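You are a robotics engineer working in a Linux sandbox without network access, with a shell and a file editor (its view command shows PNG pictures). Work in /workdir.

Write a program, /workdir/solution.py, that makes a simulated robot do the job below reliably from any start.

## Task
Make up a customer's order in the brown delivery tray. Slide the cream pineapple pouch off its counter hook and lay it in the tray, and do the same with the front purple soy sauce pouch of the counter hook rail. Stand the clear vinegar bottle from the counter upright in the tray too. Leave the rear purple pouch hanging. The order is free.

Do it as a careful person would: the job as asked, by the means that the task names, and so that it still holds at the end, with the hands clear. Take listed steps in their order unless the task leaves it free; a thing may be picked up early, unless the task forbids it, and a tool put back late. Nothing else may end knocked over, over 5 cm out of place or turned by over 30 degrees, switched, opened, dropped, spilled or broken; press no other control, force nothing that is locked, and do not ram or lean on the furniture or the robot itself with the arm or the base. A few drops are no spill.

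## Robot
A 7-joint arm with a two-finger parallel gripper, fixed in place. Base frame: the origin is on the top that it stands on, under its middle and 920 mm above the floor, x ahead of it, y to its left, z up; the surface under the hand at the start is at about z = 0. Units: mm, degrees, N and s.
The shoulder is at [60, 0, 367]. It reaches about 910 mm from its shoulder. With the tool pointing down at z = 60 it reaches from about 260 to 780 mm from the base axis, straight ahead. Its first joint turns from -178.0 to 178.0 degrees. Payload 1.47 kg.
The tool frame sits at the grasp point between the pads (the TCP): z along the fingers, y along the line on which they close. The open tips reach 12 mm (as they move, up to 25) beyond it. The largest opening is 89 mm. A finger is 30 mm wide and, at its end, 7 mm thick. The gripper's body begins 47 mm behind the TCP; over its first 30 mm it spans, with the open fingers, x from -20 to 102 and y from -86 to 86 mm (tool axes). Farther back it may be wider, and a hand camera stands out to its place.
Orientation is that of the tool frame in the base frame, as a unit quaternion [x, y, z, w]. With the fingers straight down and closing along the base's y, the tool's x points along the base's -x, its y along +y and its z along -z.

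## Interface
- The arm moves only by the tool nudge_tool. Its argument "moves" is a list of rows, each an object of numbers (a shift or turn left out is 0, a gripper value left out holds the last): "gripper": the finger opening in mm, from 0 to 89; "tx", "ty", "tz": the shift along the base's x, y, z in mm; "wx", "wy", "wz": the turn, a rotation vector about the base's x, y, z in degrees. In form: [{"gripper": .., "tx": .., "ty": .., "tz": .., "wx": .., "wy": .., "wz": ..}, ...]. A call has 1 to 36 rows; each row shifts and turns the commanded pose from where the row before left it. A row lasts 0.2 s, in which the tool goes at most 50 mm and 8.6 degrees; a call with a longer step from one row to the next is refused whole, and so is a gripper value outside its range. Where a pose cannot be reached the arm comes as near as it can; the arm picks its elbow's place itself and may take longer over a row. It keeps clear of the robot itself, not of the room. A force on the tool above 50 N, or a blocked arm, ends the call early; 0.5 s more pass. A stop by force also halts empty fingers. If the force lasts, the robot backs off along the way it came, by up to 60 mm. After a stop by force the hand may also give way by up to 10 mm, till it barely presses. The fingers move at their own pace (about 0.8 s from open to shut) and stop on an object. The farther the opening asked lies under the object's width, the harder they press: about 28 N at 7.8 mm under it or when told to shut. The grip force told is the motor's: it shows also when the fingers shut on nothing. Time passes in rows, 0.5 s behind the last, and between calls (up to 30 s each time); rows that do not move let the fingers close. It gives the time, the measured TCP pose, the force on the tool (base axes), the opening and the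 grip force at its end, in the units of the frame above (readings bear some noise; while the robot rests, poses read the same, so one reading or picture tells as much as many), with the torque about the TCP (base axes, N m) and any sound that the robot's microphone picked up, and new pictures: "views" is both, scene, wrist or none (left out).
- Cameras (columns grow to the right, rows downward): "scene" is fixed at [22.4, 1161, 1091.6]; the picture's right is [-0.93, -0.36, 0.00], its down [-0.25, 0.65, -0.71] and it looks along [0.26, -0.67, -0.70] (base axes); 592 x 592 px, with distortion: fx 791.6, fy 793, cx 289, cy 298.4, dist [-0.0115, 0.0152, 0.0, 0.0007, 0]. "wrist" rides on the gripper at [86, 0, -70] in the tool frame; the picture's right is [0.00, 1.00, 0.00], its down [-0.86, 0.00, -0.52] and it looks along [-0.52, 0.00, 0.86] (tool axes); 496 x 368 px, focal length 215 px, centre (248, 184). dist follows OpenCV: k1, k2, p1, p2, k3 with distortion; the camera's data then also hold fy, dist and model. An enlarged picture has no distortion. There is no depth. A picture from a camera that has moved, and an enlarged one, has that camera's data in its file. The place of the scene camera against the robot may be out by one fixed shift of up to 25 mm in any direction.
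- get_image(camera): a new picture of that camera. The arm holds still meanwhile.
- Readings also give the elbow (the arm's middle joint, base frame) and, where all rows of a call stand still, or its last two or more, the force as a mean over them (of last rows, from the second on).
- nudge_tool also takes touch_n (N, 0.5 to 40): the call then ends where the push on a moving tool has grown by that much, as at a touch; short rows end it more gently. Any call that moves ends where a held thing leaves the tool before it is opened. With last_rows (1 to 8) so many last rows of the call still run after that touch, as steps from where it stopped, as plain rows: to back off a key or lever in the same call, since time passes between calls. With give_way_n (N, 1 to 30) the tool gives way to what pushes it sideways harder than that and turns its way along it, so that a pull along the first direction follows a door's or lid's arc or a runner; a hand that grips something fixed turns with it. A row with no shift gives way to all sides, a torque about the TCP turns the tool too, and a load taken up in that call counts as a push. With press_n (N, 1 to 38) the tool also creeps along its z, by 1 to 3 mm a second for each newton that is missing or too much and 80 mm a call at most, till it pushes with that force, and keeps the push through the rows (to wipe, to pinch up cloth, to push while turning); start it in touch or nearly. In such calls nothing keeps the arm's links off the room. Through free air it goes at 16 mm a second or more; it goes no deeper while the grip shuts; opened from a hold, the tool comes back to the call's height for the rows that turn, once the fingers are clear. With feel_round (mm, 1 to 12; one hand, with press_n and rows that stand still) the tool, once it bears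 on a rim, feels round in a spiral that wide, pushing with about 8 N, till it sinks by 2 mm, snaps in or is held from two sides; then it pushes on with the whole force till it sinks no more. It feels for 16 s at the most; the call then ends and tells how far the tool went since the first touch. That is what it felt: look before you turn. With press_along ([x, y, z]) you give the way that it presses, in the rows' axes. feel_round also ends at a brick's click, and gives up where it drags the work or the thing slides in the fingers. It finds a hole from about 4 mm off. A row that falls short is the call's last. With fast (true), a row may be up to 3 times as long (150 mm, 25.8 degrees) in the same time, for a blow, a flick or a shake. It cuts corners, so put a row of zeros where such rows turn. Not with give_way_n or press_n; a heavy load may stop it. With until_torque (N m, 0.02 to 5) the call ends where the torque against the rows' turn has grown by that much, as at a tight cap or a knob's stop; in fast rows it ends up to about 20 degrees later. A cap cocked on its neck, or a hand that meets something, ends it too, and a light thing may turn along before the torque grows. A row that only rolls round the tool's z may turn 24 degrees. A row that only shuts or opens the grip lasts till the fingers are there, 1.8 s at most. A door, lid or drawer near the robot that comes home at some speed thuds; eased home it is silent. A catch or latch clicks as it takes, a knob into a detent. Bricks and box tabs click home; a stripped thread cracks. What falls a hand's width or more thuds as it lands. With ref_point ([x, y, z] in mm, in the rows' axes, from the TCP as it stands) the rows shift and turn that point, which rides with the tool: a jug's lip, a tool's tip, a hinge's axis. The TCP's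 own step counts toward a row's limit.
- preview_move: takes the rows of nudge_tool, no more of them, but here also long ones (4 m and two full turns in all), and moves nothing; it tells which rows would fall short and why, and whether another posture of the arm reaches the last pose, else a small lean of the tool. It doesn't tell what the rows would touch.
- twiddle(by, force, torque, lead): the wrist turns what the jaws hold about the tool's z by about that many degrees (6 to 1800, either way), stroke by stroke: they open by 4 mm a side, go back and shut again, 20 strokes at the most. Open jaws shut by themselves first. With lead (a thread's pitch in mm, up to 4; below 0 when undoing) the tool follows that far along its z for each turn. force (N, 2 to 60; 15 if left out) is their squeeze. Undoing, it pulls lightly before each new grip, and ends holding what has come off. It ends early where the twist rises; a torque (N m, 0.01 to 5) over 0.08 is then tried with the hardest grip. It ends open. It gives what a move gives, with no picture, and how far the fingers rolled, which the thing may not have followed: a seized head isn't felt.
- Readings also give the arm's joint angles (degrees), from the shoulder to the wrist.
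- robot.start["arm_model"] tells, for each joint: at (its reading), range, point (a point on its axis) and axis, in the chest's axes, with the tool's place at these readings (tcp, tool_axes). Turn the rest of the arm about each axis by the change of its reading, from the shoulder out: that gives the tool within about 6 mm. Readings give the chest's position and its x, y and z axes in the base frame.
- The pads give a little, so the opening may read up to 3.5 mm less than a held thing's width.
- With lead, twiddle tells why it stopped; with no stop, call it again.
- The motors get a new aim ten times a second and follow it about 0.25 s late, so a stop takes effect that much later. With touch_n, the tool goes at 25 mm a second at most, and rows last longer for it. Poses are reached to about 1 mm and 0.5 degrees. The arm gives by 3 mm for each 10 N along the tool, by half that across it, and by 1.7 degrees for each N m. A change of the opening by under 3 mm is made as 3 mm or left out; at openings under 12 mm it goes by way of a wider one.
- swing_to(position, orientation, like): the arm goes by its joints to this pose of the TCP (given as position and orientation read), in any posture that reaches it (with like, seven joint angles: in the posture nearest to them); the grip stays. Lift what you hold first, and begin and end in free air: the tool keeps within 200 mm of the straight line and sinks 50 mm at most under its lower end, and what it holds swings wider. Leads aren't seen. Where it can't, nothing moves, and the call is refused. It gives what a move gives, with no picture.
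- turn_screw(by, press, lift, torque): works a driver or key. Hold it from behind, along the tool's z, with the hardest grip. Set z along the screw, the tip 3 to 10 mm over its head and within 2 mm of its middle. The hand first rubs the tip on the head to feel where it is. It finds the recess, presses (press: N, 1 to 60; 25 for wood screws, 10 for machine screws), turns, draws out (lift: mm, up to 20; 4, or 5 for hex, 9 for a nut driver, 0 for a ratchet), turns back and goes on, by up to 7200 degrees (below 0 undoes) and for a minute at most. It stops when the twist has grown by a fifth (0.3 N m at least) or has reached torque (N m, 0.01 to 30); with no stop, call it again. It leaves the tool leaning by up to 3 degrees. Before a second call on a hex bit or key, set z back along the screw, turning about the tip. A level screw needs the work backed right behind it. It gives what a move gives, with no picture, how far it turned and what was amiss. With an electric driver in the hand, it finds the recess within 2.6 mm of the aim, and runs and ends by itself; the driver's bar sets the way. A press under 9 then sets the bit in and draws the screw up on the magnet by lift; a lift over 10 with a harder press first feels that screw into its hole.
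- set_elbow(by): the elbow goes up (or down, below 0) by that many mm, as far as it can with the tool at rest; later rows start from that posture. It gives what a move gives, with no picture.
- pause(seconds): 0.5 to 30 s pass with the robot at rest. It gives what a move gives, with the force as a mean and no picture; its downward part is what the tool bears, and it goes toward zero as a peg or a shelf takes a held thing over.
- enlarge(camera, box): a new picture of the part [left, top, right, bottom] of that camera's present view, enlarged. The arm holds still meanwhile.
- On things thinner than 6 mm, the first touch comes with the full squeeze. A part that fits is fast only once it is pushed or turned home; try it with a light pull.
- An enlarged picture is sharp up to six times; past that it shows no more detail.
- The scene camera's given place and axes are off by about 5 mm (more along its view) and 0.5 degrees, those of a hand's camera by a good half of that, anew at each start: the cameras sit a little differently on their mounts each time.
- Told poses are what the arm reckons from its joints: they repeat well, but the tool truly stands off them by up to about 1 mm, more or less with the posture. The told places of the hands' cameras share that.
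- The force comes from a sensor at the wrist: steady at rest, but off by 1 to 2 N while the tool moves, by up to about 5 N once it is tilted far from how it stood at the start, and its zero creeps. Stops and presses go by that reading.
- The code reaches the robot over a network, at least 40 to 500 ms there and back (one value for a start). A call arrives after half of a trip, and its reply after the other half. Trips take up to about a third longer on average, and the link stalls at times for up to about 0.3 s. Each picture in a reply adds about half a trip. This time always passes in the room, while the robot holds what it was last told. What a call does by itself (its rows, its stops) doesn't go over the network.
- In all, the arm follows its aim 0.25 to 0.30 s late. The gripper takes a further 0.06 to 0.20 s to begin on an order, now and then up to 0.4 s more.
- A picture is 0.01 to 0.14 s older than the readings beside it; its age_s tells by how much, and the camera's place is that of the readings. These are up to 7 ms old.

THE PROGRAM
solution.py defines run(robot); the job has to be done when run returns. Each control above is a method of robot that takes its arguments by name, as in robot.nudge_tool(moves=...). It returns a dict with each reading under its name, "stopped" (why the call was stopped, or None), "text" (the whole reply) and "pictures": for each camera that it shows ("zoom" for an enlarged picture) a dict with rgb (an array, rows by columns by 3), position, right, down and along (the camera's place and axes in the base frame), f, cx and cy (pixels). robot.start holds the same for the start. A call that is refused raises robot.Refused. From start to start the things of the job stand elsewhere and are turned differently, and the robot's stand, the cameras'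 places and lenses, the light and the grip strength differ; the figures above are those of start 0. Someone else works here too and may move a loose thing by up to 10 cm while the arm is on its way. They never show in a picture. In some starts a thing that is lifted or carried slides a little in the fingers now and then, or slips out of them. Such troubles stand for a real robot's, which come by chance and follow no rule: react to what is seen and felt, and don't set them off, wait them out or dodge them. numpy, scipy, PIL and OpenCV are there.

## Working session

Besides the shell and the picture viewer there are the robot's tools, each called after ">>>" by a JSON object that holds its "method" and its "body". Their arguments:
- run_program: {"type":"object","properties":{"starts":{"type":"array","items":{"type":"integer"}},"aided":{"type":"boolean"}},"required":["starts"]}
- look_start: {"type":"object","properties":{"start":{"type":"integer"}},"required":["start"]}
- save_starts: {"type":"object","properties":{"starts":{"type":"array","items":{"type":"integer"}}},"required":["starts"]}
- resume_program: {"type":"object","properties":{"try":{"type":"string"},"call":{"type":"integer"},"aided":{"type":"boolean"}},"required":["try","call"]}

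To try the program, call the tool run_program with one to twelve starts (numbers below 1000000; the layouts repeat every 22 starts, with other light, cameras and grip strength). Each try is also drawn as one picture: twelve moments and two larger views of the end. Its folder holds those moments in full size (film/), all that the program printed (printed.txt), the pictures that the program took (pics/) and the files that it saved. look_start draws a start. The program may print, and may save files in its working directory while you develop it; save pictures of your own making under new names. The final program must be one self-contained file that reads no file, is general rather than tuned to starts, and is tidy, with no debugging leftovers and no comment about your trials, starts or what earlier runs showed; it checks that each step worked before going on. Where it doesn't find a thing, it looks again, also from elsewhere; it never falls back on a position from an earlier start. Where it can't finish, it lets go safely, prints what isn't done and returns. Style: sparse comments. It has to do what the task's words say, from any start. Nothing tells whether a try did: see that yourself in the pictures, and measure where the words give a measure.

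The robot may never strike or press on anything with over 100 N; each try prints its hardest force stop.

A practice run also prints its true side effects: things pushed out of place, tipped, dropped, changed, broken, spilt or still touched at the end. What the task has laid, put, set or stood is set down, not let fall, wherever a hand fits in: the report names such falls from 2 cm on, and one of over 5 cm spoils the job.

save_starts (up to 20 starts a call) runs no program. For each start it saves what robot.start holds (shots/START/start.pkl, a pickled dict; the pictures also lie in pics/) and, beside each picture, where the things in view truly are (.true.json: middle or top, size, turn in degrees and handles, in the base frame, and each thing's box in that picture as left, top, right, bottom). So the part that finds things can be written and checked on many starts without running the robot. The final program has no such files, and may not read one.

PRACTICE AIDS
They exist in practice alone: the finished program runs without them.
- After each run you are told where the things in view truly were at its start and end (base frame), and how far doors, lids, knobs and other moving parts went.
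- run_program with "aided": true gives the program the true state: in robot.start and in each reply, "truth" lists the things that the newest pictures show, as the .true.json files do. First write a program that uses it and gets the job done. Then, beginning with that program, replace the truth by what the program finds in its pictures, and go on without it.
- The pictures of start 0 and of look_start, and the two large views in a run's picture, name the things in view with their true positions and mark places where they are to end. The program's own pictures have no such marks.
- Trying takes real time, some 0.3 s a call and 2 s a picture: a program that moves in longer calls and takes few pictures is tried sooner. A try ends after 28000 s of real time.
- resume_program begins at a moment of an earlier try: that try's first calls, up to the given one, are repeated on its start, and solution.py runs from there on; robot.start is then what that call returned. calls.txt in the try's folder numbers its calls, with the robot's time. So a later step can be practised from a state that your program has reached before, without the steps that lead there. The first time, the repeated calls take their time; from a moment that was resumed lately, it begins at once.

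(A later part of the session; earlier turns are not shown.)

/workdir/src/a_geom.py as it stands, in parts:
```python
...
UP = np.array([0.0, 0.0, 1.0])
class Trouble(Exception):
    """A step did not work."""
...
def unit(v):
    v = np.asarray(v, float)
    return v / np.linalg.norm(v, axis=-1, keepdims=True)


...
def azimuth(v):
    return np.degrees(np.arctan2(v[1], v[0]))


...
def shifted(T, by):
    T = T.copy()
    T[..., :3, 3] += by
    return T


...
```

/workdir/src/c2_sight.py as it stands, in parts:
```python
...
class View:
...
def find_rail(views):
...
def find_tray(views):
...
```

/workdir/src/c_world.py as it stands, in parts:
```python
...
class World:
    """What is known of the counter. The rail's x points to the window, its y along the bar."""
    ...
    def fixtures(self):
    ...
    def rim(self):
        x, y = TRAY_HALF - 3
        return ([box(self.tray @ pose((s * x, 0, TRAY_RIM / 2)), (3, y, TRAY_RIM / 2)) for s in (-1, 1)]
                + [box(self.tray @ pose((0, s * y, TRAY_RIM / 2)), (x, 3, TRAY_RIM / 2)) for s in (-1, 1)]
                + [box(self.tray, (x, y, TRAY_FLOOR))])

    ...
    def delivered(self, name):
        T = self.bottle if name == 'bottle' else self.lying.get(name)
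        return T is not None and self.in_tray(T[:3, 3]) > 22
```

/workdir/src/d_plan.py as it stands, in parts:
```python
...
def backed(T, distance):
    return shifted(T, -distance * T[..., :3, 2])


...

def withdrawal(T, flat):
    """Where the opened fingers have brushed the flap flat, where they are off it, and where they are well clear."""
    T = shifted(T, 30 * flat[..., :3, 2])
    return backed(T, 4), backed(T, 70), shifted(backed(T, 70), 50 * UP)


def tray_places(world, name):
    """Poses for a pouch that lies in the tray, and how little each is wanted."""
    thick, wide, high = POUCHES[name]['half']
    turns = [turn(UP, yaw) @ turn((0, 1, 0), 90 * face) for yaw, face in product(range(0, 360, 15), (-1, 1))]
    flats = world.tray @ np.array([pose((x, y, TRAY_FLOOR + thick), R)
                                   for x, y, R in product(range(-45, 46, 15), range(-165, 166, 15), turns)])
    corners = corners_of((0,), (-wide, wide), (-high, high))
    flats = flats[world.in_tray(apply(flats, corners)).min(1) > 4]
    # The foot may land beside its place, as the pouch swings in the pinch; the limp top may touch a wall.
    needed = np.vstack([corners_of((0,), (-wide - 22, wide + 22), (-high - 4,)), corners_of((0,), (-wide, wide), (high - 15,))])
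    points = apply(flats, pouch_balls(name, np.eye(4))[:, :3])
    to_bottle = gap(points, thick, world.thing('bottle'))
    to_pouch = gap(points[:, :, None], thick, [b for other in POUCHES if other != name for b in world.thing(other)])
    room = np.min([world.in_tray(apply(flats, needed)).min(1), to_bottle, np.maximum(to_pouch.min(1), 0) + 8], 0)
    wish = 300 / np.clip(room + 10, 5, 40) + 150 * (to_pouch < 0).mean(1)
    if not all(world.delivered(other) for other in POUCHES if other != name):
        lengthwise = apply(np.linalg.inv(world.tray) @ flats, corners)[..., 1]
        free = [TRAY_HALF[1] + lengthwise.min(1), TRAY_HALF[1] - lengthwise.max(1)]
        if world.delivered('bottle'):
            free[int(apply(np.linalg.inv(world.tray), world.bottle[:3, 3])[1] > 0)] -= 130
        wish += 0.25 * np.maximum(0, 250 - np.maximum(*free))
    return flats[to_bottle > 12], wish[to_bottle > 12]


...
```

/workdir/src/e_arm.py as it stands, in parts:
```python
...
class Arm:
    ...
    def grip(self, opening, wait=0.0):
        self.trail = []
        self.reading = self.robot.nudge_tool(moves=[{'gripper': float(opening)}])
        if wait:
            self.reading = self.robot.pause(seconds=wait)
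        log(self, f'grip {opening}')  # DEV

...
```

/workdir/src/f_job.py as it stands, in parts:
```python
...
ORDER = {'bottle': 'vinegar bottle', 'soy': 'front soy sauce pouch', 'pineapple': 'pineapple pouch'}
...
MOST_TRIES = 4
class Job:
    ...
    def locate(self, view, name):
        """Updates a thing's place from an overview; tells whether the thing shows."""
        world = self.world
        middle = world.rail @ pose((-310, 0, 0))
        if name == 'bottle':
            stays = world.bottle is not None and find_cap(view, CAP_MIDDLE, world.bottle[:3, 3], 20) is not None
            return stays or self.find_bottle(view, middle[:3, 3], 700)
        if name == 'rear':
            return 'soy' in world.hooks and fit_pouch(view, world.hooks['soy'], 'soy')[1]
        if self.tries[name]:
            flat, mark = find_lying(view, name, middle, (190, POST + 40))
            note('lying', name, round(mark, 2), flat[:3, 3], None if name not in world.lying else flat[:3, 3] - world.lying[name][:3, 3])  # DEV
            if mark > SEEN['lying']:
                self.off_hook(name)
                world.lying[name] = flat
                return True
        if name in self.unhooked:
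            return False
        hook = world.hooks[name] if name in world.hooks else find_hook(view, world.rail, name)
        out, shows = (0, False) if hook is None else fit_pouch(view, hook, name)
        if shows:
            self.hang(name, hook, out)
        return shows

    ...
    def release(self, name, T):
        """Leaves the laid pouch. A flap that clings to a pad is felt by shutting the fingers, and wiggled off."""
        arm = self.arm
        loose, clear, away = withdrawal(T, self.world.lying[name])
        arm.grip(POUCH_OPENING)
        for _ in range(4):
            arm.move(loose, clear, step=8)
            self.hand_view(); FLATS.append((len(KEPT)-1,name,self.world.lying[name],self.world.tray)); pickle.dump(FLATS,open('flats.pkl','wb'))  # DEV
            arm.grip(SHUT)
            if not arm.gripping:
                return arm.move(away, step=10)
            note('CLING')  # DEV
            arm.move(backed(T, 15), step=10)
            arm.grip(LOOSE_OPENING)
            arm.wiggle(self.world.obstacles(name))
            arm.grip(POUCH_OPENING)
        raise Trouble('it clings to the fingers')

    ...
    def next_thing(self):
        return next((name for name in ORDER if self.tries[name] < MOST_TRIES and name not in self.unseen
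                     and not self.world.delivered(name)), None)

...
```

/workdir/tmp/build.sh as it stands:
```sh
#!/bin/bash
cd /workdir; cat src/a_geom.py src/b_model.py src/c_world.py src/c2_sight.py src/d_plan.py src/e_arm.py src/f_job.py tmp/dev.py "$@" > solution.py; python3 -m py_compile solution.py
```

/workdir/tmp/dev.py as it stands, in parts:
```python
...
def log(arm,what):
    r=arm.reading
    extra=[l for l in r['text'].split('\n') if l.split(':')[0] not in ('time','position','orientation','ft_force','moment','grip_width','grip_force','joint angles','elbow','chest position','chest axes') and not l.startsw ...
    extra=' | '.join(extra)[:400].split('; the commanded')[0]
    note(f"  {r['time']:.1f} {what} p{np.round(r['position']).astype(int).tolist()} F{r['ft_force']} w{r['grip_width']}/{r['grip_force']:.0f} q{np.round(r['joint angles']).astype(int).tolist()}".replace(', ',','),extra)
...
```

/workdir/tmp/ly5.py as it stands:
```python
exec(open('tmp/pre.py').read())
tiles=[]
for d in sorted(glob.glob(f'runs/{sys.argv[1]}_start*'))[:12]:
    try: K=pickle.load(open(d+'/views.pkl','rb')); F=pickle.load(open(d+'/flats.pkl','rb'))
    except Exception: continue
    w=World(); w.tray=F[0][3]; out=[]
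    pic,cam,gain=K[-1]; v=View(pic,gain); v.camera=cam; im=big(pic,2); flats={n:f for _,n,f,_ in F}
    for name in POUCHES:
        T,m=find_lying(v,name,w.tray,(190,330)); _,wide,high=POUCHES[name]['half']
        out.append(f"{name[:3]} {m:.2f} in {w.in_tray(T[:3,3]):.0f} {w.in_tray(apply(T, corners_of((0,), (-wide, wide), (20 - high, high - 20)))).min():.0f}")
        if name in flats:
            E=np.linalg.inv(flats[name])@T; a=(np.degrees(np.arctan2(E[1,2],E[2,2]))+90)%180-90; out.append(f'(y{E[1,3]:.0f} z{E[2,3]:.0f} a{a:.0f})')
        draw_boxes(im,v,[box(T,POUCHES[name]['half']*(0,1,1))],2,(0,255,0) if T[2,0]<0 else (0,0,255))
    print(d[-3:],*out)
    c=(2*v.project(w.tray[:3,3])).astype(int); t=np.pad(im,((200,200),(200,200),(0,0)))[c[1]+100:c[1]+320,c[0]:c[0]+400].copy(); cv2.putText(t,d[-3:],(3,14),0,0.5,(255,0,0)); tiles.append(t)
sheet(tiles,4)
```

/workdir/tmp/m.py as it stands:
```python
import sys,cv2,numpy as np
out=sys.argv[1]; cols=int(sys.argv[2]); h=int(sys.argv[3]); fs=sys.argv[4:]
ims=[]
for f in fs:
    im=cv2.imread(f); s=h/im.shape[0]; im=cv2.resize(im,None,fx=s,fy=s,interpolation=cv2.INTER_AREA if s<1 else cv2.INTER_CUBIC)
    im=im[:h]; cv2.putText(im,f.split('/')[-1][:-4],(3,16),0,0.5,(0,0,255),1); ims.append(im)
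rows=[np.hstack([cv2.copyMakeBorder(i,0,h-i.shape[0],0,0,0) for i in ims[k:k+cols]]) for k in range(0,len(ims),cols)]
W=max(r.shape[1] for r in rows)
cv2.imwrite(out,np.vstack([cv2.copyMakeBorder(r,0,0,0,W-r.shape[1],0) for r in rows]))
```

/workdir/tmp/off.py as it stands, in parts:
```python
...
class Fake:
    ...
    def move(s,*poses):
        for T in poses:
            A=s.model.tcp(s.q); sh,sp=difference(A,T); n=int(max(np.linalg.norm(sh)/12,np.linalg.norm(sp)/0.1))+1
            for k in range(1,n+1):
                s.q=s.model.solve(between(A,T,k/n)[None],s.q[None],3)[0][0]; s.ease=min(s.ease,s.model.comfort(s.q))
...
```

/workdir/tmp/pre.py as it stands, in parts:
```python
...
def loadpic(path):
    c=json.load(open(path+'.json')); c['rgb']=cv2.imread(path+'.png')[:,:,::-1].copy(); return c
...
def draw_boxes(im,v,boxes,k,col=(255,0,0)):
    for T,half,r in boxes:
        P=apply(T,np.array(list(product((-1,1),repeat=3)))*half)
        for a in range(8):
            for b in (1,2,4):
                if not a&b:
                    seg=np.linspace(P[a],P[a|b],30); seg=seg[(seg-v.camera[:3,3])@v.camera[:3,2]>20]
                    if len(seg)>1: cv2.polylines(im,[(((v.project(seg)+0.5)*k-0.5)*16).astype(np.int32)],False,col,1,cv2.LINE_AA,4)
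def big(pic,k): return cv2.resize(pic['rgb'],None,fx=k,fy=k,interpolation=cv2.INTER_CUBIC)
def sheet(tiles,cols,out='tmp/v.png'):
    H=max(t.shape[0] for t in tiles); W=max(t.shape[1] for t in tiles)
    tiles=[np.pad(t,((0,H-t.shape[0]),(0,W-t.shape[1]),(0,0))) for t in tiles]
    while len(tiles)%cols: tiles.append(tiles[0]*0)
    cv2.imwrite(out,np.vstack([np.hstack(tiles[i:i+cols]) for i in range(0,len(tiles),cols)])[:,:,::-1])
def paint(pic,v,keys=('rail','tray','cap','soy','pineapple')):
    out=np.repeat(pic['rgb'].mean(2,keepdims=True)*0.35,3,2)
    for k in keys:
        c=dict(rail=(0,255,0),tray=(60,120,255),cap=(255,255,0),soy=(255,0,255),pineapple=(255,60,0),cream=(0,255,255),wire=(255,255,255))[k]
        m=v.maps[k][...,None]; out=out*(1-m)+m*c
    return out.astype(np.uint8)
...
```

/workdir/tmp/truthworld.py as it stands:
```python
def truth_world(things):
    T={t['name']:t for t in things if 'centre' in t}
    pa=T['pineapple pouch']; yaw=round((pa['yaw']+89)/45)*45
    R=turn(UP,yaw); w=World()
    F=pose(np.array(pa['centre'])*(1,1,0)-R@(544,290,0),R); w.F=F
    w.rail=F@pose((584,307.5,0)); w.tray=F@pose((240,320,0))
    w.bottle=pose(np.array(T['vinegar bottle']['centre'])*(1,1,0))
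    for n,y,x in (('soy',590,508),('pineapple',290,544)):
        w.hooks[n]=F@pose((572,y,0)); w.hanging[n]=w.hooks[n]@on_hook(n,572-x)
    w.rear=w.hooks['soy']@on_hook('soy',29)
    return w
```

>>> {"method": "resume_program", "body": {"try": "031_start127", "call": 62}}

```text
start 127: the program ran to its end; ended at 104 s after 8 calls; force stops 0; side effects: none; picture: runs/039_start127/film.png
truly, at the start (base frame, mm): soy sauce pouch middle [508.0, 697.0, 194.0], turned -89.0 degrees; delivery tray top [240.0, 420.0, 4.0], turned 0.0 degrees; pineapple pouch middle [544.0, 390.0, 216.0], turned -89.0 degrees; vinegar bottle middle [600.0, 207.0, 94.0], turned 143.0 degrees; third counter hook middle [486.0, 390.0, 294.0], turned -90.0 degrees; first counter hook middle [486.0, 690.0, 294.0], turned -90.0 degrees; bottle cap middle [600.0, 207.0, 183.0], turned 143.0 degrees; soy sauce pouch middle [543.0, 697.0, 192.0], turned -88.0 degrees; delivery tray middle [240.0, 420.0, 20.0], turned 0.0 degrees
truly, at the end (base frame, mm): soy sauce pouch middle [260.0, 457.0, 14.0]; delivery tray top [240.0, 420.0, 4.0], turned 0.0 degrees; pineapple pouch middle [544.0, 390.0, 216.0], turned -89.0 degrees; vinegar bottle middle [188.0, 591.0, 98.0], turned 142.0 degrees; delivery tray middle [240.0, 420.0, 20.0], turned 0.0 degrees; bottle cap middle [188.0, 591.0, 187.0], turned 142.0 degrees; third counter hook middle [486.0, 390.0, 294.0], turned -90.0 degrees; peanut bag middle [199.0, 100.0, 10.0], turned -92.0 degrees; coconut milk pouch middle [225.0, 750.0, 9.0], turned -84.0 degrees; soy sauce pouch middle [543.0, 697.0, 192.0], turned -88.0 degrees; first counter hook middle [486.0, 690.0, 294.0], turned -90.0 degrees;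 spare hook middle [237.0, 24.0, 9.0], turned 36.0 degrees
```

>>> {"method": "resume_program", "body": {"try": "031_start128", "call": 60}}

```text
start 128: the program ran to its end; ended at 107 s after 8 calls; force stops 0; side effects: none; picture: runs/040_start128/film.png
truly, at the start (base frame, mm): soy sauce pouch middle [508.0, 697.0, 194.0], turned -89.0 degrees; delivery tray top [240.0, 420.0, 4.0], turned 0.0 degrees; pineapple pouch middle [544.0, 390.0, 216.0], turned -89.0 degrees; vinegar bottle middle [530.0, 164.0, 94.0], turned -88.0 degrees; third counter hook middle [486.0, 390.0, 294.0], turned -90.0 degrees; bottle cap middle [530.0, 164.0, 183.0], turned -88.0 degrees
truly, at the end (base frame, mm): soy sauce pouch middle [258.0, 464.0, 14.0]; delivery tray top [240.0, 420.0, 4.0], turned 0.0 degrees; pineapple pouch middle [544.0, 390.0, 216.0], turned -89.0 degrees; vinegar bottle middle [185.0, 599.0, 98.0], turned -88.0 degrees; delivery tray middle [240.0, 420.0, 20.0], turned 0.0 degrees; bottle cap middle [185.0, 599.0, 187.0], turned -88.0 degrees; third counter hook middle [486.0, 390.0, 294.0], turned -90.0 degrees; peanut bag middle [199.0, 100.0, 10.0], turned -92.0 degrees; spare hook middle [237.0, 24.0, 9.0], turned 36.0 degrees; coconut milk pouch middle [225.0, 750.0, 9.0], turned -84.0 degrees; soy sauce pouch middle [543.0, 697.0, 192.0], turned -88.0 degrees; first counter hook middle [486.0, 690.0, 294.0], turned -90.0 degrees
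```

```bash
cd /workdir && python3 tmp/m.py tmp/v.png 6 230 $(for r in $(ls -d runs/0* | tail -3); do ls $r/pics/*zoom.png | tail -4; done)
```

```text
(no output)
```

View /workdir/tmp/v.png

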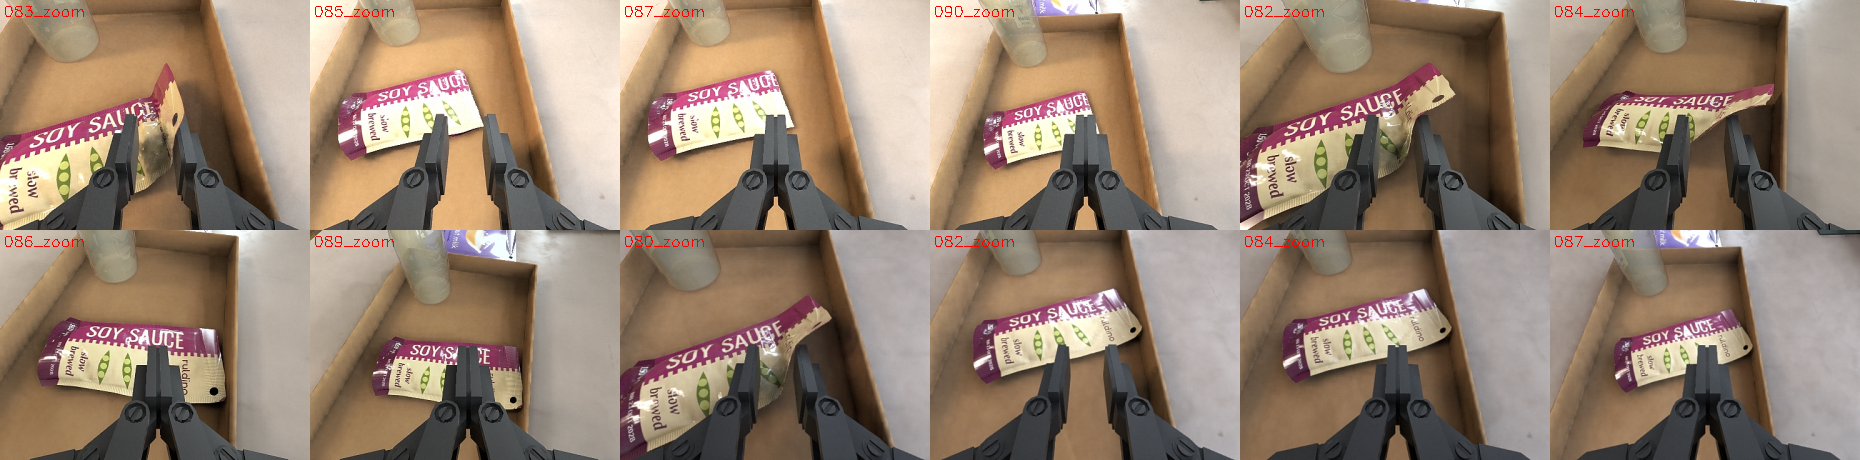

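```bash
cd /workdir && cat > tmp/x_rel.py <<'E'
def run(robot):
    arm=Arm(robot); T=arm.pose
    along=unit(T[:3,1]*(1,1,0))*np.sign(T[0,1])
    def film(label): robot.enlarge(camera='wrist',box=[110,70,386,346]); log(arm,'film '+label)
    arm.grip(24); film('open')
    arm.move(shifted(backed(T,70),22*along-24*UP),step=45); film('back')
    arm.grip(0); film('shut'); arm.move(shifted(arm.pose,50*UP)); film('end')
E
tmp/build.sh tmp/x_rel.py; grep -h "^foot" runs/0{25,26,29,30,31}*/log.txt | awk '{print $NF}' | tr -d ']' | sort -n | tr '\n' ' '
```

```text
          3.2 3.5 3.8 3.8 3.9 3.9 3.9 3.9 3.9 4.1 4.1 4.1 4.1 4.1 4.1 4.1 4.1 4.1 4.1 4.2 4.2 4.2 4.2 4.2 4.2 4.2 4.3 4.3 4.3 4.3 4.4 4.4 4.4 4.4 4.5 4.5 4.5 4.5 4.8 5.1 5.3 
```

>>> {"method": "resume_program", "body": {"try": "031_start125", "call": 62}}

```text
start 125: the program ran to its end; ended at 115 s after 8 calls; force stops 0; side effects: none; picture: runs/041_start125/film.png
truly, at the start (base frame, mm): soy sauce pouch middle [508.0, 697.0, 194.0], turned -89.0 degrees; delivery tray top [240.0, 420.0, 4.0], turned 0.0 degrees; pineapple pouch middle [544.0, 390.0, 216.0], turned -89.0 degrees; vinegar bottle middle [461.0, 46.0, 94.0], turned -179.0 degrees; third counter hook middle [486.0, 390.0, 294.0], turned -90.0 degrees; delivery tray middle [240.0, 420.0, 20.0], turned 0.0 degrees
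truly, at the end (base frame, mm): soy sauce pouch middle [245.0, 452.0, 13.0]; delivery tray top [240.0, 420.0, 4.0], turned 0.0 degrees; pineapple pouch middle [544.0, 390.0, 216.0], turned -89.0 degrees; vinegar bottle middle [184.0, 592.0, 98.0], turned -180.0 degrees; delivery tray middle [240.0, 420.0, 20.0], turned 0.0 degrees; bottle cap middle [184.0, 592.0, 187.0], turned -180.0 degrees; third counter hook middle [486.0, 390.0, 294.0], turned -90.0 degrees; peanut bag middle [199.0, 100.0, 10.0], turned -92.0 degrees; spare hook middle [237.0, 24.0, 9.0], turned 36.0 degrees; soy sauce pouch middle [543.0, 697.0, 192.0], turned -87.0 degrees; coconut milk pouch middle [225.0, 750.0, 9.0], turned -84.0 degrees; first counter hook middle [486.0, 690.0, 294.0], turned -90.0 degrees; spare hook middle [246.0, -68.0, 9.0], turned 40.0 degrees
```

>>> {"method": "resume_program", "body": {"try": "031_start127", "call": 62}}

```text
start 127: the program ran to its end; ended at 104 s after 8 calls; force stops 0; side effects: none; picture: runs/042_start127/film.png
truly, at the start (base frame, mm): soy sauce pouch middle [508.0, 697.0, 194.0], turned -89.0 degrees; delivery tray top [240.0, 420.0, 4.0], turned 0.0 degrees; pineapple pouch middle [544.0, 390.0, 216.0], turned -89.0 degrees; vinegar bottle middle [600.0, 207.0, 94.0], turned 143.0 degrees; third counter hook middle [486.0, 390.0, 294.0], turned -90.0 degrees; first counter hook middle [486.0, 690.0, 294.0], turned -90.0 degrees; bottle cap middle [600.0, 207.0, 183.0], turned 143.0 degrees; soy sauce pouch middle [543.0, 697.0, 192.0], turned -88.0 degrees; delivery tray middle [240.0, 420.0, 20.0], turned 0.0 degrees
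truly, at the end (base frame, mm): soy sauce pouch middle [244.0, 488.0, 13.0]; delivery tray top [240.0, 420.0, 4.0], turned 0.0 degrees; pineapple pouch middle [544.0, 390.0, 216.0], turned -89.0 degrees; vinegar bottle middle [188.0, 591.0, 98.0], turned 142.0 degrees; delivery tray middle [240.0, 420.0, 20.0], turned 0.0 degrees; bottle cap middle [188.0, 591.0, 187.0], turned 142.0 degrees; third counter hook middle [486.0, 390.0, 294.0], turned -90.0 degrees; soy sauce pouch middle [543.0, 697.0, 192.0], turned -88.0 degrees; peanut bag middle [199.0, 100.0, 10.0], turned -92.0 degrees; coconut milk pouch middle [225.0, 750.0, 9.0], turned -84.0 degrees; first counter hook middle [486.0, 690.0, 294.0], turned -90.0 degrees; spare hook middle [237.0, 24.0, 9.0], turned 36.0 degrees
```

>>> {"method": "resume_program", "body": {"try": "031_start128", "call": 60}}

```text
start 128: the program ran to its end; ended at 107 s after 8 calls; force stops 0; side effects: none; picture: runs/043_start128/film.png
truly, at the start (base frame, mm): soy sauce pouch middle [508.0, 697.0, 194.0], turned -89.0 degrees; delivery tray top [240.0, 420.0, 4.0], turned 0.0 degrees; pineapple pouch middle [544.0, 390.0, 216.0], turned -89.0 degrees; vinegar bottle middle [530.0, 164.0, 94.0], turned -88.0 degrees; third counter hook middle [486.0, 390.0, 294.0], turned -90.0 degrees; bottle cap middle [530.0, 164.0, 183.0], turned -88.0 degrees
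truly, at the end (base frame, mm): soy sauce pouch middle [258.0, 465.0, 13.0]; delivery tray top [240.0, 420.0, 4.0], turned 0.0 degrees; pineapple pouch middle [544.0, 390.0, 216.0], turned -89.0 degrees; vinegar bottle middle [185.0, 599.0, 98.0], turned -88.0 degrees; delivery tray middle [240.0, 420.0, 20.0], turned 0.0 degrees; bottle cap middle [185.0, 599.0, 187.0], turned -88.0 degrees; third counter hook middle [486.0, 390.0, 294.0], turned -90.0 degrees; peanut bag middle [199.0, 100.0, 10.0], turned -92.0 degrees; spare hook middle [237.0, 24.0, 9.0], turned 36.0 degrees; soy sauce pouch middle [543.0, 697.0, 192.0], turned -88.0 degrees; coconut milk pouch middle [225.0, 750.0, 9.0], turned -84.0 degrees; first counter hook middle [486.0, 690.0, 294.0], turned -90.0 degrees
```

```bash
cd /workdir && python3 tmp/m.py tmp/v.png 6 230 $(for r in $(ls -d runs/0* | tail -3); do ls $r/pics/*zoom.png | tail -4; done)
```

```text
(no output)
```

View /workdir/tmp/v.png

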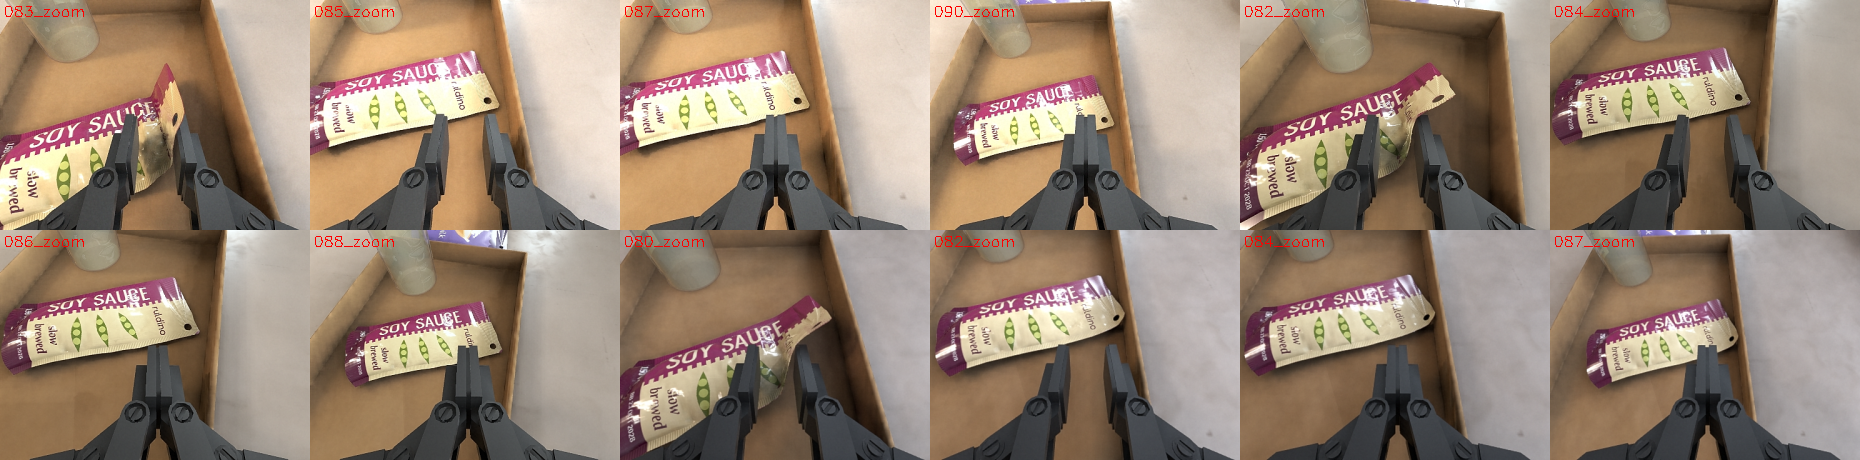

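```bash
cd /workdir && cp -r src tmp/src_031 && python3 - <<'E'
p='src/d_plan.py'; s=open(p).read()
old=s[s.index('def withdrawal(T, flat):'):s.index('def tray_places')]
new='''def withdrawal(T, flat):
    """Where the opened fingers are off the flap, after a low pull that lets it fall outward; then well clear."""
    pull = 24 * flat[..., :3, 2] - 70 * T[..., :3, 2]
    pull[..., 2] = np.maximum(pull[..., 2] - 22, 6)
    return shifted(T, pull), shifted(T, pull + 70 * UP)


'''
s=s.replace(old,new); open(p,'w').write(s)
p='src/f_job.py'; s=open(p).read()
s=s.replace("loose, clear, away = withdrawal","clear, away = withdrawal").replace("arm.move(loose, clear, step=8)","arm.move(clear, step=45)  # briskly, or the pad drags the pouch along")
open(p,'w').write(s)
E
grep -n "withdrawal" tmp/*.py | head; cat tmp/offall.sh; tmp/build.sh; time tmp/offall.sh 1 2>&1 | cut -c1-170 | tail -50
```

```text
tmp/f_job_015.py:215:                if arm.reaches(*path[1:], *withdrawal(path[-1])):
tmp/f_job_015.py:225:        loose, clear, away = withdrawal(path[-1])
tmp/off.py:33:            t1=time.process_time(); way,p,flat=next(plan_lay(a,w,n,held)); a.swing(way); a.move(*p[1:],*withdrawal(p[-1],flat)); w.lying[n]=flat if not seed else pose(flat[:3,3]+(*rng.normal(0,16,2),0),turn(UP,rng.normal(0,10))@flat[:3,:3])
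#!/bin/bash
cd /workdir; export OMP_NUM_THREADS=1 OPENBLAS_NUM_THREADS=1
python3 tmp/off.py ${1:-0} $(seq 0 2 21) > tmp/o1.txt 2>&1 & python3 tmp/off.py ${1:-0} $(seq 1 2 21) > tmp/o2.txt 2>&1; wait; sort -n tmp/o1.txt tmp/o2.txt
0 | pitch 30 spot [-55. 172.] e16 | soy phi26 e26 lay [15. 90.] 60 sl58 b70 r0 z64 e32 2.6s | pin phi6 e27 lay [  15. -105.] -75 sl55 b55 r0 z47 e20 2.0s 14 8s
1 | pitch 60 spot [-55. 172.] e22 | soy phi26 e26 lay [15. 90.] 60 sl58 b70 r0 z64 e32 2.5s | pin phi6 e27 lay [  15. -105.] -75 sl55 b55 r0 z47 e20 2.0s 13 8s
2 | pitch 90 spot [-55. 172.] e29 | soy phi75 e21 lay [-0. 90.] 15 sl27 b78 r12 z55 e10 1.1s | pin phi26 e27 lay [-15. -75.] -105 sl64 b88 r0 z54 e18 2.2s 15 7s
3 | pitch 90 spot [-55. 172.] e18 | soy phi26 e26 lay [15. 90.] 60 sl58 b70 r0 z64 e32 2.5s | pin phi6 e27 lay [  15. -105.] -75 sl55 b55 r0 z47 e20 2.0s 13 9s
4 | pitch 60 spot [ -55. -172.] e24 | soy phi8 e28 lay [ 15. -60.] 0 sl82 b88 r0 z66 e21 3.0s | pin phi8 e26 lay [15. 75.] 0 sl68 b70 r0 z50 e18 2.5s 13 9s
5 | pitch 60 spot [-55. 172.] e19 | soy phi26 e25 lay [15. 90.] 60 sl58 b70 r0 z64 e32 2.5s | pin phi6 e27 lay [  15. -105.] -75 sl55 b55 r0 z47 e20 2.1s 13 8s
6 | pitch 90 spot [-55. 172.] e27 | soy phi75 e21 lay [-0. 90.] 15 sl27 b78 r12 z55 e10 1.1s | pin phi26 e27 lay [-15. -75.] -105 sl64 b88 r0 z54 e18 2.2s 15 8s
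7 | pitch 90 spot [-55. 172.] e23 | soy phi75 e21 lay [-0. 90.] 15 sl27 b78 r12 z55 e10 1.1s | pin phi26 e27 lay [-15. -75.] -105 sl64 b88 r0 z54 e18 2.2s 15 8s
8 | pitch 90 spot [-55. 172.] e18 | soy phi26 e26 lay [15. 90.] 60 sl58 b70 r0 z64 e32 2.5s | pin phi6 e27 lay [  15. -105.] -75 sl55 b55 r0 z47 e20 2.0s 13 9s
9 | pitch 90 spot [-55. 172.] e20 | soy phi75 e21 lay [-0. 90.] 15 sl27 b78 r12 z55 e10 1.1s | pin phi26 e27 lay [-15. -75.] -105 sl64 b88 r0 z54 e18 2.3s 15 7s
10 | pitch 30 spot [-55. 172.] e22 | soy phi26 e25 lay [15. 90.] 60 sl58 b70 r0 z64 e32 2.4s | pin phi6 e27 lay [  15. -105.] -75 sl55 b55 r0 z47 e20 1.9s 14 8s
11 | pitch 75 spot [-55. 172.] e25 | soy phi75 e21 lay [-0. 90.] 15 sl27 b78 r12 z55 e10 1.1s | pin phi26 e27 lay [-15. -75.] -105 sl64 b88 r0 z54 e18 2.2s 16 7s
12 | pitch 90 spot [-55. 172.] e28 | soy phi75 e21 lay [-0. 90.] 15 sl27 b78 r12 z55 e10 1.1s | pin phi26 e27 lay [-15. -75.] -105 sl64 b88 r0 z54 e18 2.3s 15 8s
13 | pitch 90 spot [-55. 172.] e11 | soy phi20 e23 lay [15. 60.] -0 sl62 b70 r0 z62 e6 2.8s | pin phi15 e20 lay [ -0. -60.] -0 sl75 b88 r0 z56 e15 1.9s 13 8s
14 | pitch 90 spot [-55. 172.] e28 | soy phi75 e21 lay [-0. 90.] 15 sl27 b78 r12 z55 e10 1.1s | pin phi26 e27 lay [-15. -75.] -105 sl64 b88 r0 z54 e18 2.2s 15 8s
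15 | pitch 90 spot [-55. 172.] e23 | soy phi75 e21 lay [-0. 90.] 15 sl27 b78 r12 z55 e10 1.1s | pin phi26 e27 lay [-15. -75.] -105 sl64 b88 r0 z54 e18 2.3s 15 8s
16 | pitch 60 spot [-55. 172.] e18 | soy phi26 e25 lay [15. 90.] 60 sl58 b70 r0 z64 e32 2.5s | pin phi6 e27 lay [  15. -105.] -75 sl55 b55 r0 z47 e20 2.0s 14 8s
17 | pitch 30 spot [-55. 172.] e25 | soy phi75 e21 lay [-0. 90.] 15 sl27 b78 r12 z55 e10 1.1s | pin phi26 e27 lay [-15. -75.] -105 sl64 b88 r0 z54 e18 2.2s 17 7s
18 | pitch 60 spot [-55. 172.] e23 | soy phi75 e21 lay [-0. 90.] 15 sl27 b78 r12 z55 e10 1.1s | pin phi26 e27 lay [-15. -75.] -105 sl64 b88 r0 z54 e18 2.1s 15 7s
19 | pitch 15 spot [-55. 172.] e27 | soy phi26 e25 lay [15. 90.] 60 sl58 b70 r0 z64 e32 2.5s | pin phi6 e27 lay [  15. -105.] -75 sl55 b55 r0 z47 e20 2.0s 14 8s
20 | pitch 90 spot [-55. 172.] e16 | soy phi20 e23 lay [15. 60.] -0 sl62 b70 r0 z62 e6 2.7s | pin phi15 e20 lay [ -0. -60.] -0 sl75 b88 r0 z56 e15 1.8s 13 8s
21 | pitch 90 spot [-55. 172.] e28 | soy phi75 e21 lay [-0. 90.] 15 sl27 b78 r12 z55 e10 1.1s | pin phi26 e27 lay [-15. -75.] -105 sl64 b88 r0 z54 e18 2.1s 15 7s
real	1m31.123s
user	2m53.408s
sys	0m2.053s
```

```bash
cd /workdir && python3 - <<'E'
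p='src/f_job.py'; s=open(p).read()
s=s.replace("""        if name in self.unhooked:
            raise Trouble('it lies outside the tray')
""","")
s=s.replace("""        return next((name for name in ORDER if self.tries[name] < MOST_TRIES and name not in self.unseen
                     and not self.world.delivered(name)), None)""","""        return next((name for name in ORDER if name not in self.unseen | self.unhooked
                     and self.tries[name] < MOST_TRIES and not self.world.delivered(name)), None)""")
open(p,'w').write(s)
E
tmp/build.sh
```

```text
(no output)
```

>>> {"method": "run_program", "body": {"starts": [133,134,135,136,138,139,141,145,152,158,167,174]}}

```text
start 133: the program ran to its end; ended at 181 s after 107 calls; force stops 0; side effects: none; picture: runs/044_start133/film.png
truly, at the start (base frame, mm): soy sauce pouch middle [508.0, 597.0, 194.0], turned -89.0 degrees; delivery tray top [240.0, 320.0, 4.0], turned 0.0 degrees; pineapple pouch middle [544.0, 290.0, 216.0], turned -89.0 degrees; vinegar bottle middle [531.0, 59.0, 94.0], turned 50.0 degrees; third counter hook middle [486.0, 290.0, 294.0], turned -90.0 degrees; bottle cap middle [531.0, 59.0, 183.0], turned 50.0 degrees; delivery tray middle [240.0, 320.0, 20.0], turned 0.0 degrees
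truly, at the end (base frame, mm): soy sauce pouch middle [245.0, 409.0, 13.0]; delivery tray top [240.0, 320.0, 4.0], turned 0.0 degrees; pineapple pouch middle [249.0, 246.0, 11.0]; vinegar bottle middle [185.0, 494.0, 98.0], turned 51.0 degrees; bottle cap middle [185.0, 494.0, 187.0], turned 51.0 degrees; third counter hook middle [486.0, 290.0, 295.0], turned -90.0 degrees
The order is made up.

start 134: the program ran to its end; ended at 0 s after 0 calls; force stops 0; side effects: none; picture: runs/044_start134/film.png
truly, at the start (base frame, mm): soy sauce pouch middle [508.0, 697.0, 194.0], turned -89.0 degrees; delivery tray top [240.0, 420.0, 4.0], turned 0.0 degrees; pineapple pouch middle [544.0, 390.0, 216.0], turned -89.0 degrees; vinegar bottle middle [482.0, 226.0, 94.0], turned -89.0 degrees
truly, at the end (base frame, mm): soy sauce pouch middle [508.0, 697.0, 194.0], turned -89.0 degrees; delivery tray top [240.0, 420.0, 4.0], turned 0.0 degrees; pineapple pouch middle [544.0, 390.0, 216.0], turned -89.0 degrees; vinegar bottle middle [482.0, 226.0, 94.0], turned -89.0 degrees
Stopped: there is no place to look from.
Not done: the vinegar bottle isn't seen in the tray; the front soy sauce pouch isn't seen in the tray; the pineapple pouch isn't seen in the tray; the rear soy sauce pouch isn't seen on its hook.

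start 135: the program ran to its end; ended at 191 s after 107 calls; force stops 0; side effects: none; picture: runs/044_start135/film.png
truly, at the start (base frame, mm): soy sauce pouch middle [508.0, 597.0, 194.0], turned -89.0 degrees; delivery tray top [240.0, 320.0, 4.0], turned 0.0 degrees; pineapple pouch middle [544.0, 290.0, 216.0], turned -89.0 degrees; vinegar bottle middle [489.0, -132.0, 94.0], turned 163.0 degrees; third counter hook middle [486.0, 290.0, 294.0], turned -90.0 degrees; first counter hook middle [486.0, 590.0, 294.0], turned -90.0 degrees; delivery tray middle [240.0, 320.0, 20.0], turned 0.0 degrees
truly, at the end (base frame, mm): soy sauce pouch middle [238.0, 430.0, 12.0]; delivery tray top [240.0, 320.0, 4.0], turned 0.0 degrees; pineapple pouch middle [270.0, 256.0, 12.0]; vinegar bottle middle [182.0, 491.0, 98.0], turned 162.0 degrees; bottle cap middle [182.0, 491.0, 187.0], turned 162.0 degrees; third counter hook middle [486.0, 290.0, 295.0], turned -90.0 degrees
truly, parts that move: shop scale tare button slides from 0 (shut) to 2 (open) mm: -0 at the start, -0 to -0 on the way, -0 at the end
The order is made up.

start 136: the program ran to its end; ended at 221 s after 110 calls; force stops 0; side effects: none; picture: runs/044_start136/film.png
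truly, at the start (base frame, mm): soy sauce pouch middle [53.0, 558.0, 194.0], turned 1.0 degrees; delivery tray top [330.0, 290.0, 4.0], turned 90.0 degrees; pineapple pouch middle [360.0, 594.0, 216.0], turned 1.0 degrees; vinegar bottle middle [730.0, 460.0, 94.0], turned 2.0 degrees; delivery tray middle [330.0, 290.0, 20.0], turned 90.0 degrees
truly, at the end (base frame, mm): soy sauce pouch middle [399.0, 295.0, 13.0]; delivery tray top [330.0, 290.0, 4.0], turned 90.0 degrees; pineapple pouch middle [216.0, 301.0, 11.0]; vinegar bottle middle [501.0, 236.0, 98.0], turned 32.0 degrees; bottle cap middle [501.0, 236.0, 187.0], turned 32.0 degrees; third counter hook middle [360.0, 536.0, 295.0], turned 0.0 degrees
The order is made up.

start 138: the program ran to its end; ended at 212 s after 110 calls; force stops 0; side effects: none; picture: runs/044_start138/film.png
truly, at the start (base frame, mm): soy sauce pouch middle [508.0, 697.0, 194.0], turned -89.0 degrees; delivery tray top [240.0, 420.0, 4.0], turned 0.0 degrees; pineapple pouch middle [544.0, 390.0, 216.0], turned -89.0 degrees; vinegar bottle middle [493.0, 117.0, 94.0], turned 86.0 degrees; bottle cap middle [493.0, 117.0, 183.0], turned 85.0 degrees; third counter hook middle [486.0, 390.0, 294.0], turned -90.0 degrees; spare hook middle [237.0, 24.0, 9.0], turned 36.0 degrees; peanut bag middle [199.0, 100.0, 10.0], turned -92.0 degrees; spare hook middle [246.0, -68.0, 9.0], turned 40.0 degrees
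truly, at the end (base frame, mm): soy sauce pouch middle [254.0, 452.0, 13.0]; delivery tray top [240.0, 420.0, 4.0], turned 0.0 degrees; pineapple pouch middle [255.0, 311.0, 11.0]; vinegar bottle middle [186.0, 592.0, 98.0], turned 85.0 degrees; bottle cap middle [186.0, 592.0, 187.0], turned 85.0 degrees; third counter hook middle [486.0, 390.0, 295.0], turned -90.0 degrees
The order is made up.

start 139: the program ran to its end; ended at 197 s after 111 calls; force stops 0; side effects: none; picture: runs/044_start139/film.png
truly, at the start (base frame, mm): soy sauce pouch middle [508.0, 697.0, 194.0], turned -89.0 degrees; delivery tray top [240.0, 420.0, 4.0], turned 0.0 degrees; pineapple pouch middle [544.0, 390.0, 216.0], turned -89.0 degrees; vinegar bottle middle [428.0, 59.0, 94.0], turned 141.0 degrees; third counter hook middle [486.0, 390.0, 294.0], turned -90.0 degrees; bottle cap middle [428.0, 59.0, 183.0], turned 141.0 degrees
truly, at the end (base frame, mm): soy sauce pouch middle [239.0, 467.0, 13.0]; delivery tray top [240.0, 420.0, 4.0], turned 0.0 degrees; pineapple pouch middle [251.0, 330.0, 11.0]; vinegar bottle middle [186.0, 589.0, 98.0], turned 141.0 degrees; bottle cap middle [186.0, 589.0, 187.0], turned 141.0 degrees; third counter hook middle [486.0, 390.0, 295.0], turned -90.0 degrees
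The order is made up.

start 141: the program ran to its end; ended at 205 s after 103 calls; force stops 0; side effects: none; picture: runs/044_start141/film.png
truly, at the start (base frame, mm): soy sauce pouch middle [508.0, 697.0, 194.0], turned -89.0 degrees; delivery tray top [240.0, 420.0, 4.0], turned 0.0 degrees; pineapple pouch middle [544.0, 390.0, 216.0], turned -89.0 degrees; vinegar bottle middle [336.0, 111.0, 94.0], turned -84.0 degrees; delivery tray middle [240.0, 420.0, 20.0], turned 0.0 degrees
truly, at the end (base frame, mm): soy sauce pouch middle [243.0, 500.0, 13.0]; delivery tray top [240.0, 420.0, 4.0], turned 0.0 degrees; pineapple pouch middle [237.0, 375.0, 11.0]; vinegar bottle middle [185.0, 595.0, 98.0], turned -84.0 degrees; bottle cap middle [185.0, 595.0, 187.0], turned -84.0 degrees; third counter hook middle [486.0, 388.0, 295.0], turned -90.0 degrees
The order is made up.

start 145: the program ran to its end; ended at 174 s after 107 calls; force stops 0; side effects: none; picture: runs/044_start145/film.png
truly, at the start (base frame, mm): soy sauce pouch middle [781.0, 64.0, 194.0], turned -134.0 degrees; delivery tray top [396.0, 57.0, 4.0], turned -45.0 degrees; pineapple pouch middle [590.0, -179.0, 216.0], turned -134.0 degrees; vinegar bottle middle [221.0, -407.0, 94.0], turned -12.0 degrees; bottle cap middle [221.0, -407.0, 183.0], turned -12.0 degrees; third counter hook middle [549.0, -139.0, 294.0], turned -135.0 degrees; spare hook middle [114.0, -221.0, 9.0], turned -9.0 degrees; spare hook middle [55.0, -293.0, 9.0], turned -5.0 degrees
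truly, at the end (base frame, mm): soy sauce pouch middle [427.0, 95.0, 13.0]; delivery tray top [396.0, 57.0, 4.0], turned -45.0 degrees; pineapple pouch middle [335.0, -25.0, 11.0]; vinegar bottle middle [476.0, 220.0, 98.0], turned 78.0 degrees; bottle cap middle [476.0, 220.0, 187.0], turned 78.0 degrees; third counter hook middle [547.0, -140.0, 295.0], turned -135.0 degrees
truly, parts that move: shop scale tare button slides from 0 (shut) to 2 (open) mm: -0 at the start, -0 to -0 on the way, -0 at the end
The order is made up.

start 152: the program ran to its end; ended at 178 s after 106 calls; force stops 0; side effects: none; picture: runs/044_start152/film.png
truly, at the start (base frame, mm): soy sauce pouch middle [781.0, 64.0, 194.0], turned -134.0 degrees; delivery tray top [396.0, 57.0, 4.0], turned -45.0 degrees; pineapple pouch middle [590.0, -179.0, 216.0], turned -134.0 degrees; vinegar bottle middle [282.0, -407.0, 94.0], turned -175.0 degrees
truly, at the end (base frame, mm): soy sauce pouch middle [422.0, 91.0, 13.0]; delivery tray top [396.0, 57.0, 4.0], turned -45.0 degrees; pineapple pouch middle [330.0, -37.0, 11.0]; vinegar bottle middle [480.0, 219.0, 98.0], turned -114.0 degrees; bottle cap middle [480.0, 219.0, 187.0], turned -114.0 degrees; third counter hook middle [549.0, -139.0, 295.0], turned -135.0 degrees
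The order is made up.

start 158: the program ran to its end; ended at 196 s after 110 calls; force stops 0; side effects: none; picture: runs/044_start158/film.png
truly, at the start (base frame, mm): soy sauce pouch middle [53.0, 558.0, 194.0], turned 1.0 degrees; delivery tray top [330.0, 290.0, 4.0], turned 90.0 degrees; pineapple pouch middle [360.0, 594.0, 216.0], turned 1.0 degrees; vinegar bottle middle [730.0, 460.0, 94.0], turned 2.0 degrees; third counter hook middle [360.0, 536.0, 294.0], turned 0.0 degrees; first counter hook middle [60.0, 536.0, 294.0], turned 0.0 degrees; delivery tray middle [330.0, 290.0, 20.0], turned 90.0 degrees; soy sauce pouch middle [53.0, 593.0, 192.0], turned 2.0 degrees
truly, at the end (base frame, mm): soy sauce pouch middle [393.0, 290.0, 13.0]; delivery tray top [330.0, 290.0, 4.0], turned 90.0 degrees; pineapple pouch middle [216.0, 296.0, 11.0]; vinegar bottle middle [504.0, 240.0, 98.0], turned 62.0 degrees; bottle cap middle [504.0, 240.0, 187.0], turned 62.0 degrees; third counter hook middle [360.0, 536.0, 295.0], turned 0.0 degrees
truly, parts that move: shop scale tare button slides from 0 (shut) to 2 (open) mm: -0 at the start, -0 to -0 on the way, -0 at the end
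The order is made up.

start 167: the program ran to its end; ended at 188 s after 108 calls; force stops 0; side effects: none; picture: runs/044_start167/film.png
truly, at the start (base frame, mm): soy sauce pouch middle [781.0, 64.0, 194.0], turned -134.0 degrees; delivery tray top [396.0, 57.0, 4.0], turned -45.0 degrees; pineapple pouch middle [590.0, -179.0, 216.0], turned -134.0 degrees; vinegar bottle middle [221.0, -407.0, 94.0], turned -12.0 degrees; delivery tray middle [396.0, 57.0, 20.0], turned -45.0 degrees; coconut milk pouch middle [618.0, 301.0, 9.0], turned -129.0 degrees
truly, at the end (base frame, mm): soy sauce pouch middle [424.0, 83.0, 13.0]; delivery tray top [396.0, 57.0, 4.0], turned -45.0 degrees; pineapple pouch middle [345.0, -34.0, 12.0]; vinegar bottle middle [482.0, 215.0, 98.0], turned 78.0 degrees; bottle cap middle [482.0, 215.0, 187.0], turned 78.0 degrees; third counter hook middle [549.0, -139.0, 295.0], turned -135.0 degrees
truly, parts that move: shop scale tare button slides from 0 (shut) to 2 (open) mm: -0 at the start, -0 to -0 on the way, -0 at the end
The order is made up.

start 174: the program ran to its end; ended at 231 s after 109 calls; force stops 0; side effects: none; picture: runs/044_start174/film.png
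truly, at the start (base frame, mm): soy sauce pouch middle [781.0, 64.0, 194.0], turned -134.0 degrees; delivery tray top [396.0, 57.0, 4.0], turned -45.0 degrees; pineapple pouch middle [590.0, -179.0, 216.0], turned -134.0 degrees; vinegar bottle middle [282.0, -407.0, 94.0], turned -175.0 degrees
truly, at the end (base frame, mm): soy sauce pouch middle [452.0, 89.0, 13.0]; delivery tray top [396.0, 57.0, 4.0], turned -45.0 degrees; pineapple pouch middle [316.0, -22.0, 11.0]; vinegar bottle middle [480.0, 215.0, 98.0], turned -84.0 degrees; bottle cap middle [480.0, 215.0, 187.0], turned -84.0 degrees; third counter hook middle [549.0, -138.0, 295.0], turned -135.0 degrees
The order is made up.
```

```bash
cd /workdir && cat runs/044_start134/log.txt; cat > tmp/c134.py <<'E'
exec(open('tmp/pre.py').read())
d=sys.argv[1]
pic=loadpic(d+'/pics/000_scene'); v=View(pic)
(rail,rm),(tray,tm)=find_rail([v]),find_tray([v])
print(rail[:2,3],azimuth(rail[:3,0]),rm,tray[:2,3],azimuth(tray[:3,0]),tm)
w=World(); w.rail,w.tray=rail,tray
im=big(pic,1.5); draw_boxes(im,v,w.fixtures()[2:4]+w.rim(),1.5)
sheet([im,cv2.resize(paint(pic,v),None,fx=1.5,fy=1.5)],2,'tmp/v2.png')
E
python3 tmp/c134.py runs/044_start134; python3 tmp/ly5.py 044
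```

```text
coarse 0.19 0.94
[-321.8  565.8] 55.21934183427358 0.18658392 [236.3 421.7] -0.3012496466395396 0.9420678
133 soy 0.82 in 103 28 (y5 z-4 a-2) pin 0.89 in 99 27 (y2 z-3 a-4)
135 soy 0.84 in 110 35 (y14 z-2 a0) pin 0.89 in 79 3 (y-1 z20 a20)
136 soy 0.66 in 97 19 (y-9 z-0 a7) pin 0.81 in 101 31 (y-6 z-4 a20)
138 soy 0.83 in 93 10 (y-15 z3 a22) pin 0.90 in 95 25 (y-6 z-0 a-9)
139 soy 0.68 in 100 17 (y-28 z4 a6) pin 0.89 in 100 27 (y1 z-3 a-4)
141 soy 0.74 in 105 25 (y-15 z3 a-2) pin 0.86 in 109 45 (y15 z-18 a-11)
145 soy 0.78 in 110 29 (y13 z-2 a-14) pin 0.80 in 95 38 (y3 z-3 a-10)
152 soy 0.58 in 85 12 (y63 z-27 a1) pin 0.84 in 90 18 (y22 z-0 a-11)
158 soy 0.84 in 111 36 (y-3 z1 a3) pin 0.43 in 95 31 (y-3 z2 a11)
167 soy 0.75 in 110 29 (y24 z2 a-15) pin 0.86 in 80 11 (y-2 z17 a4)
174 soy 0.77 in 95 23 (y15 z1 a0) pin 0.84 in 111 44 (y-4 z-17 a1)
```

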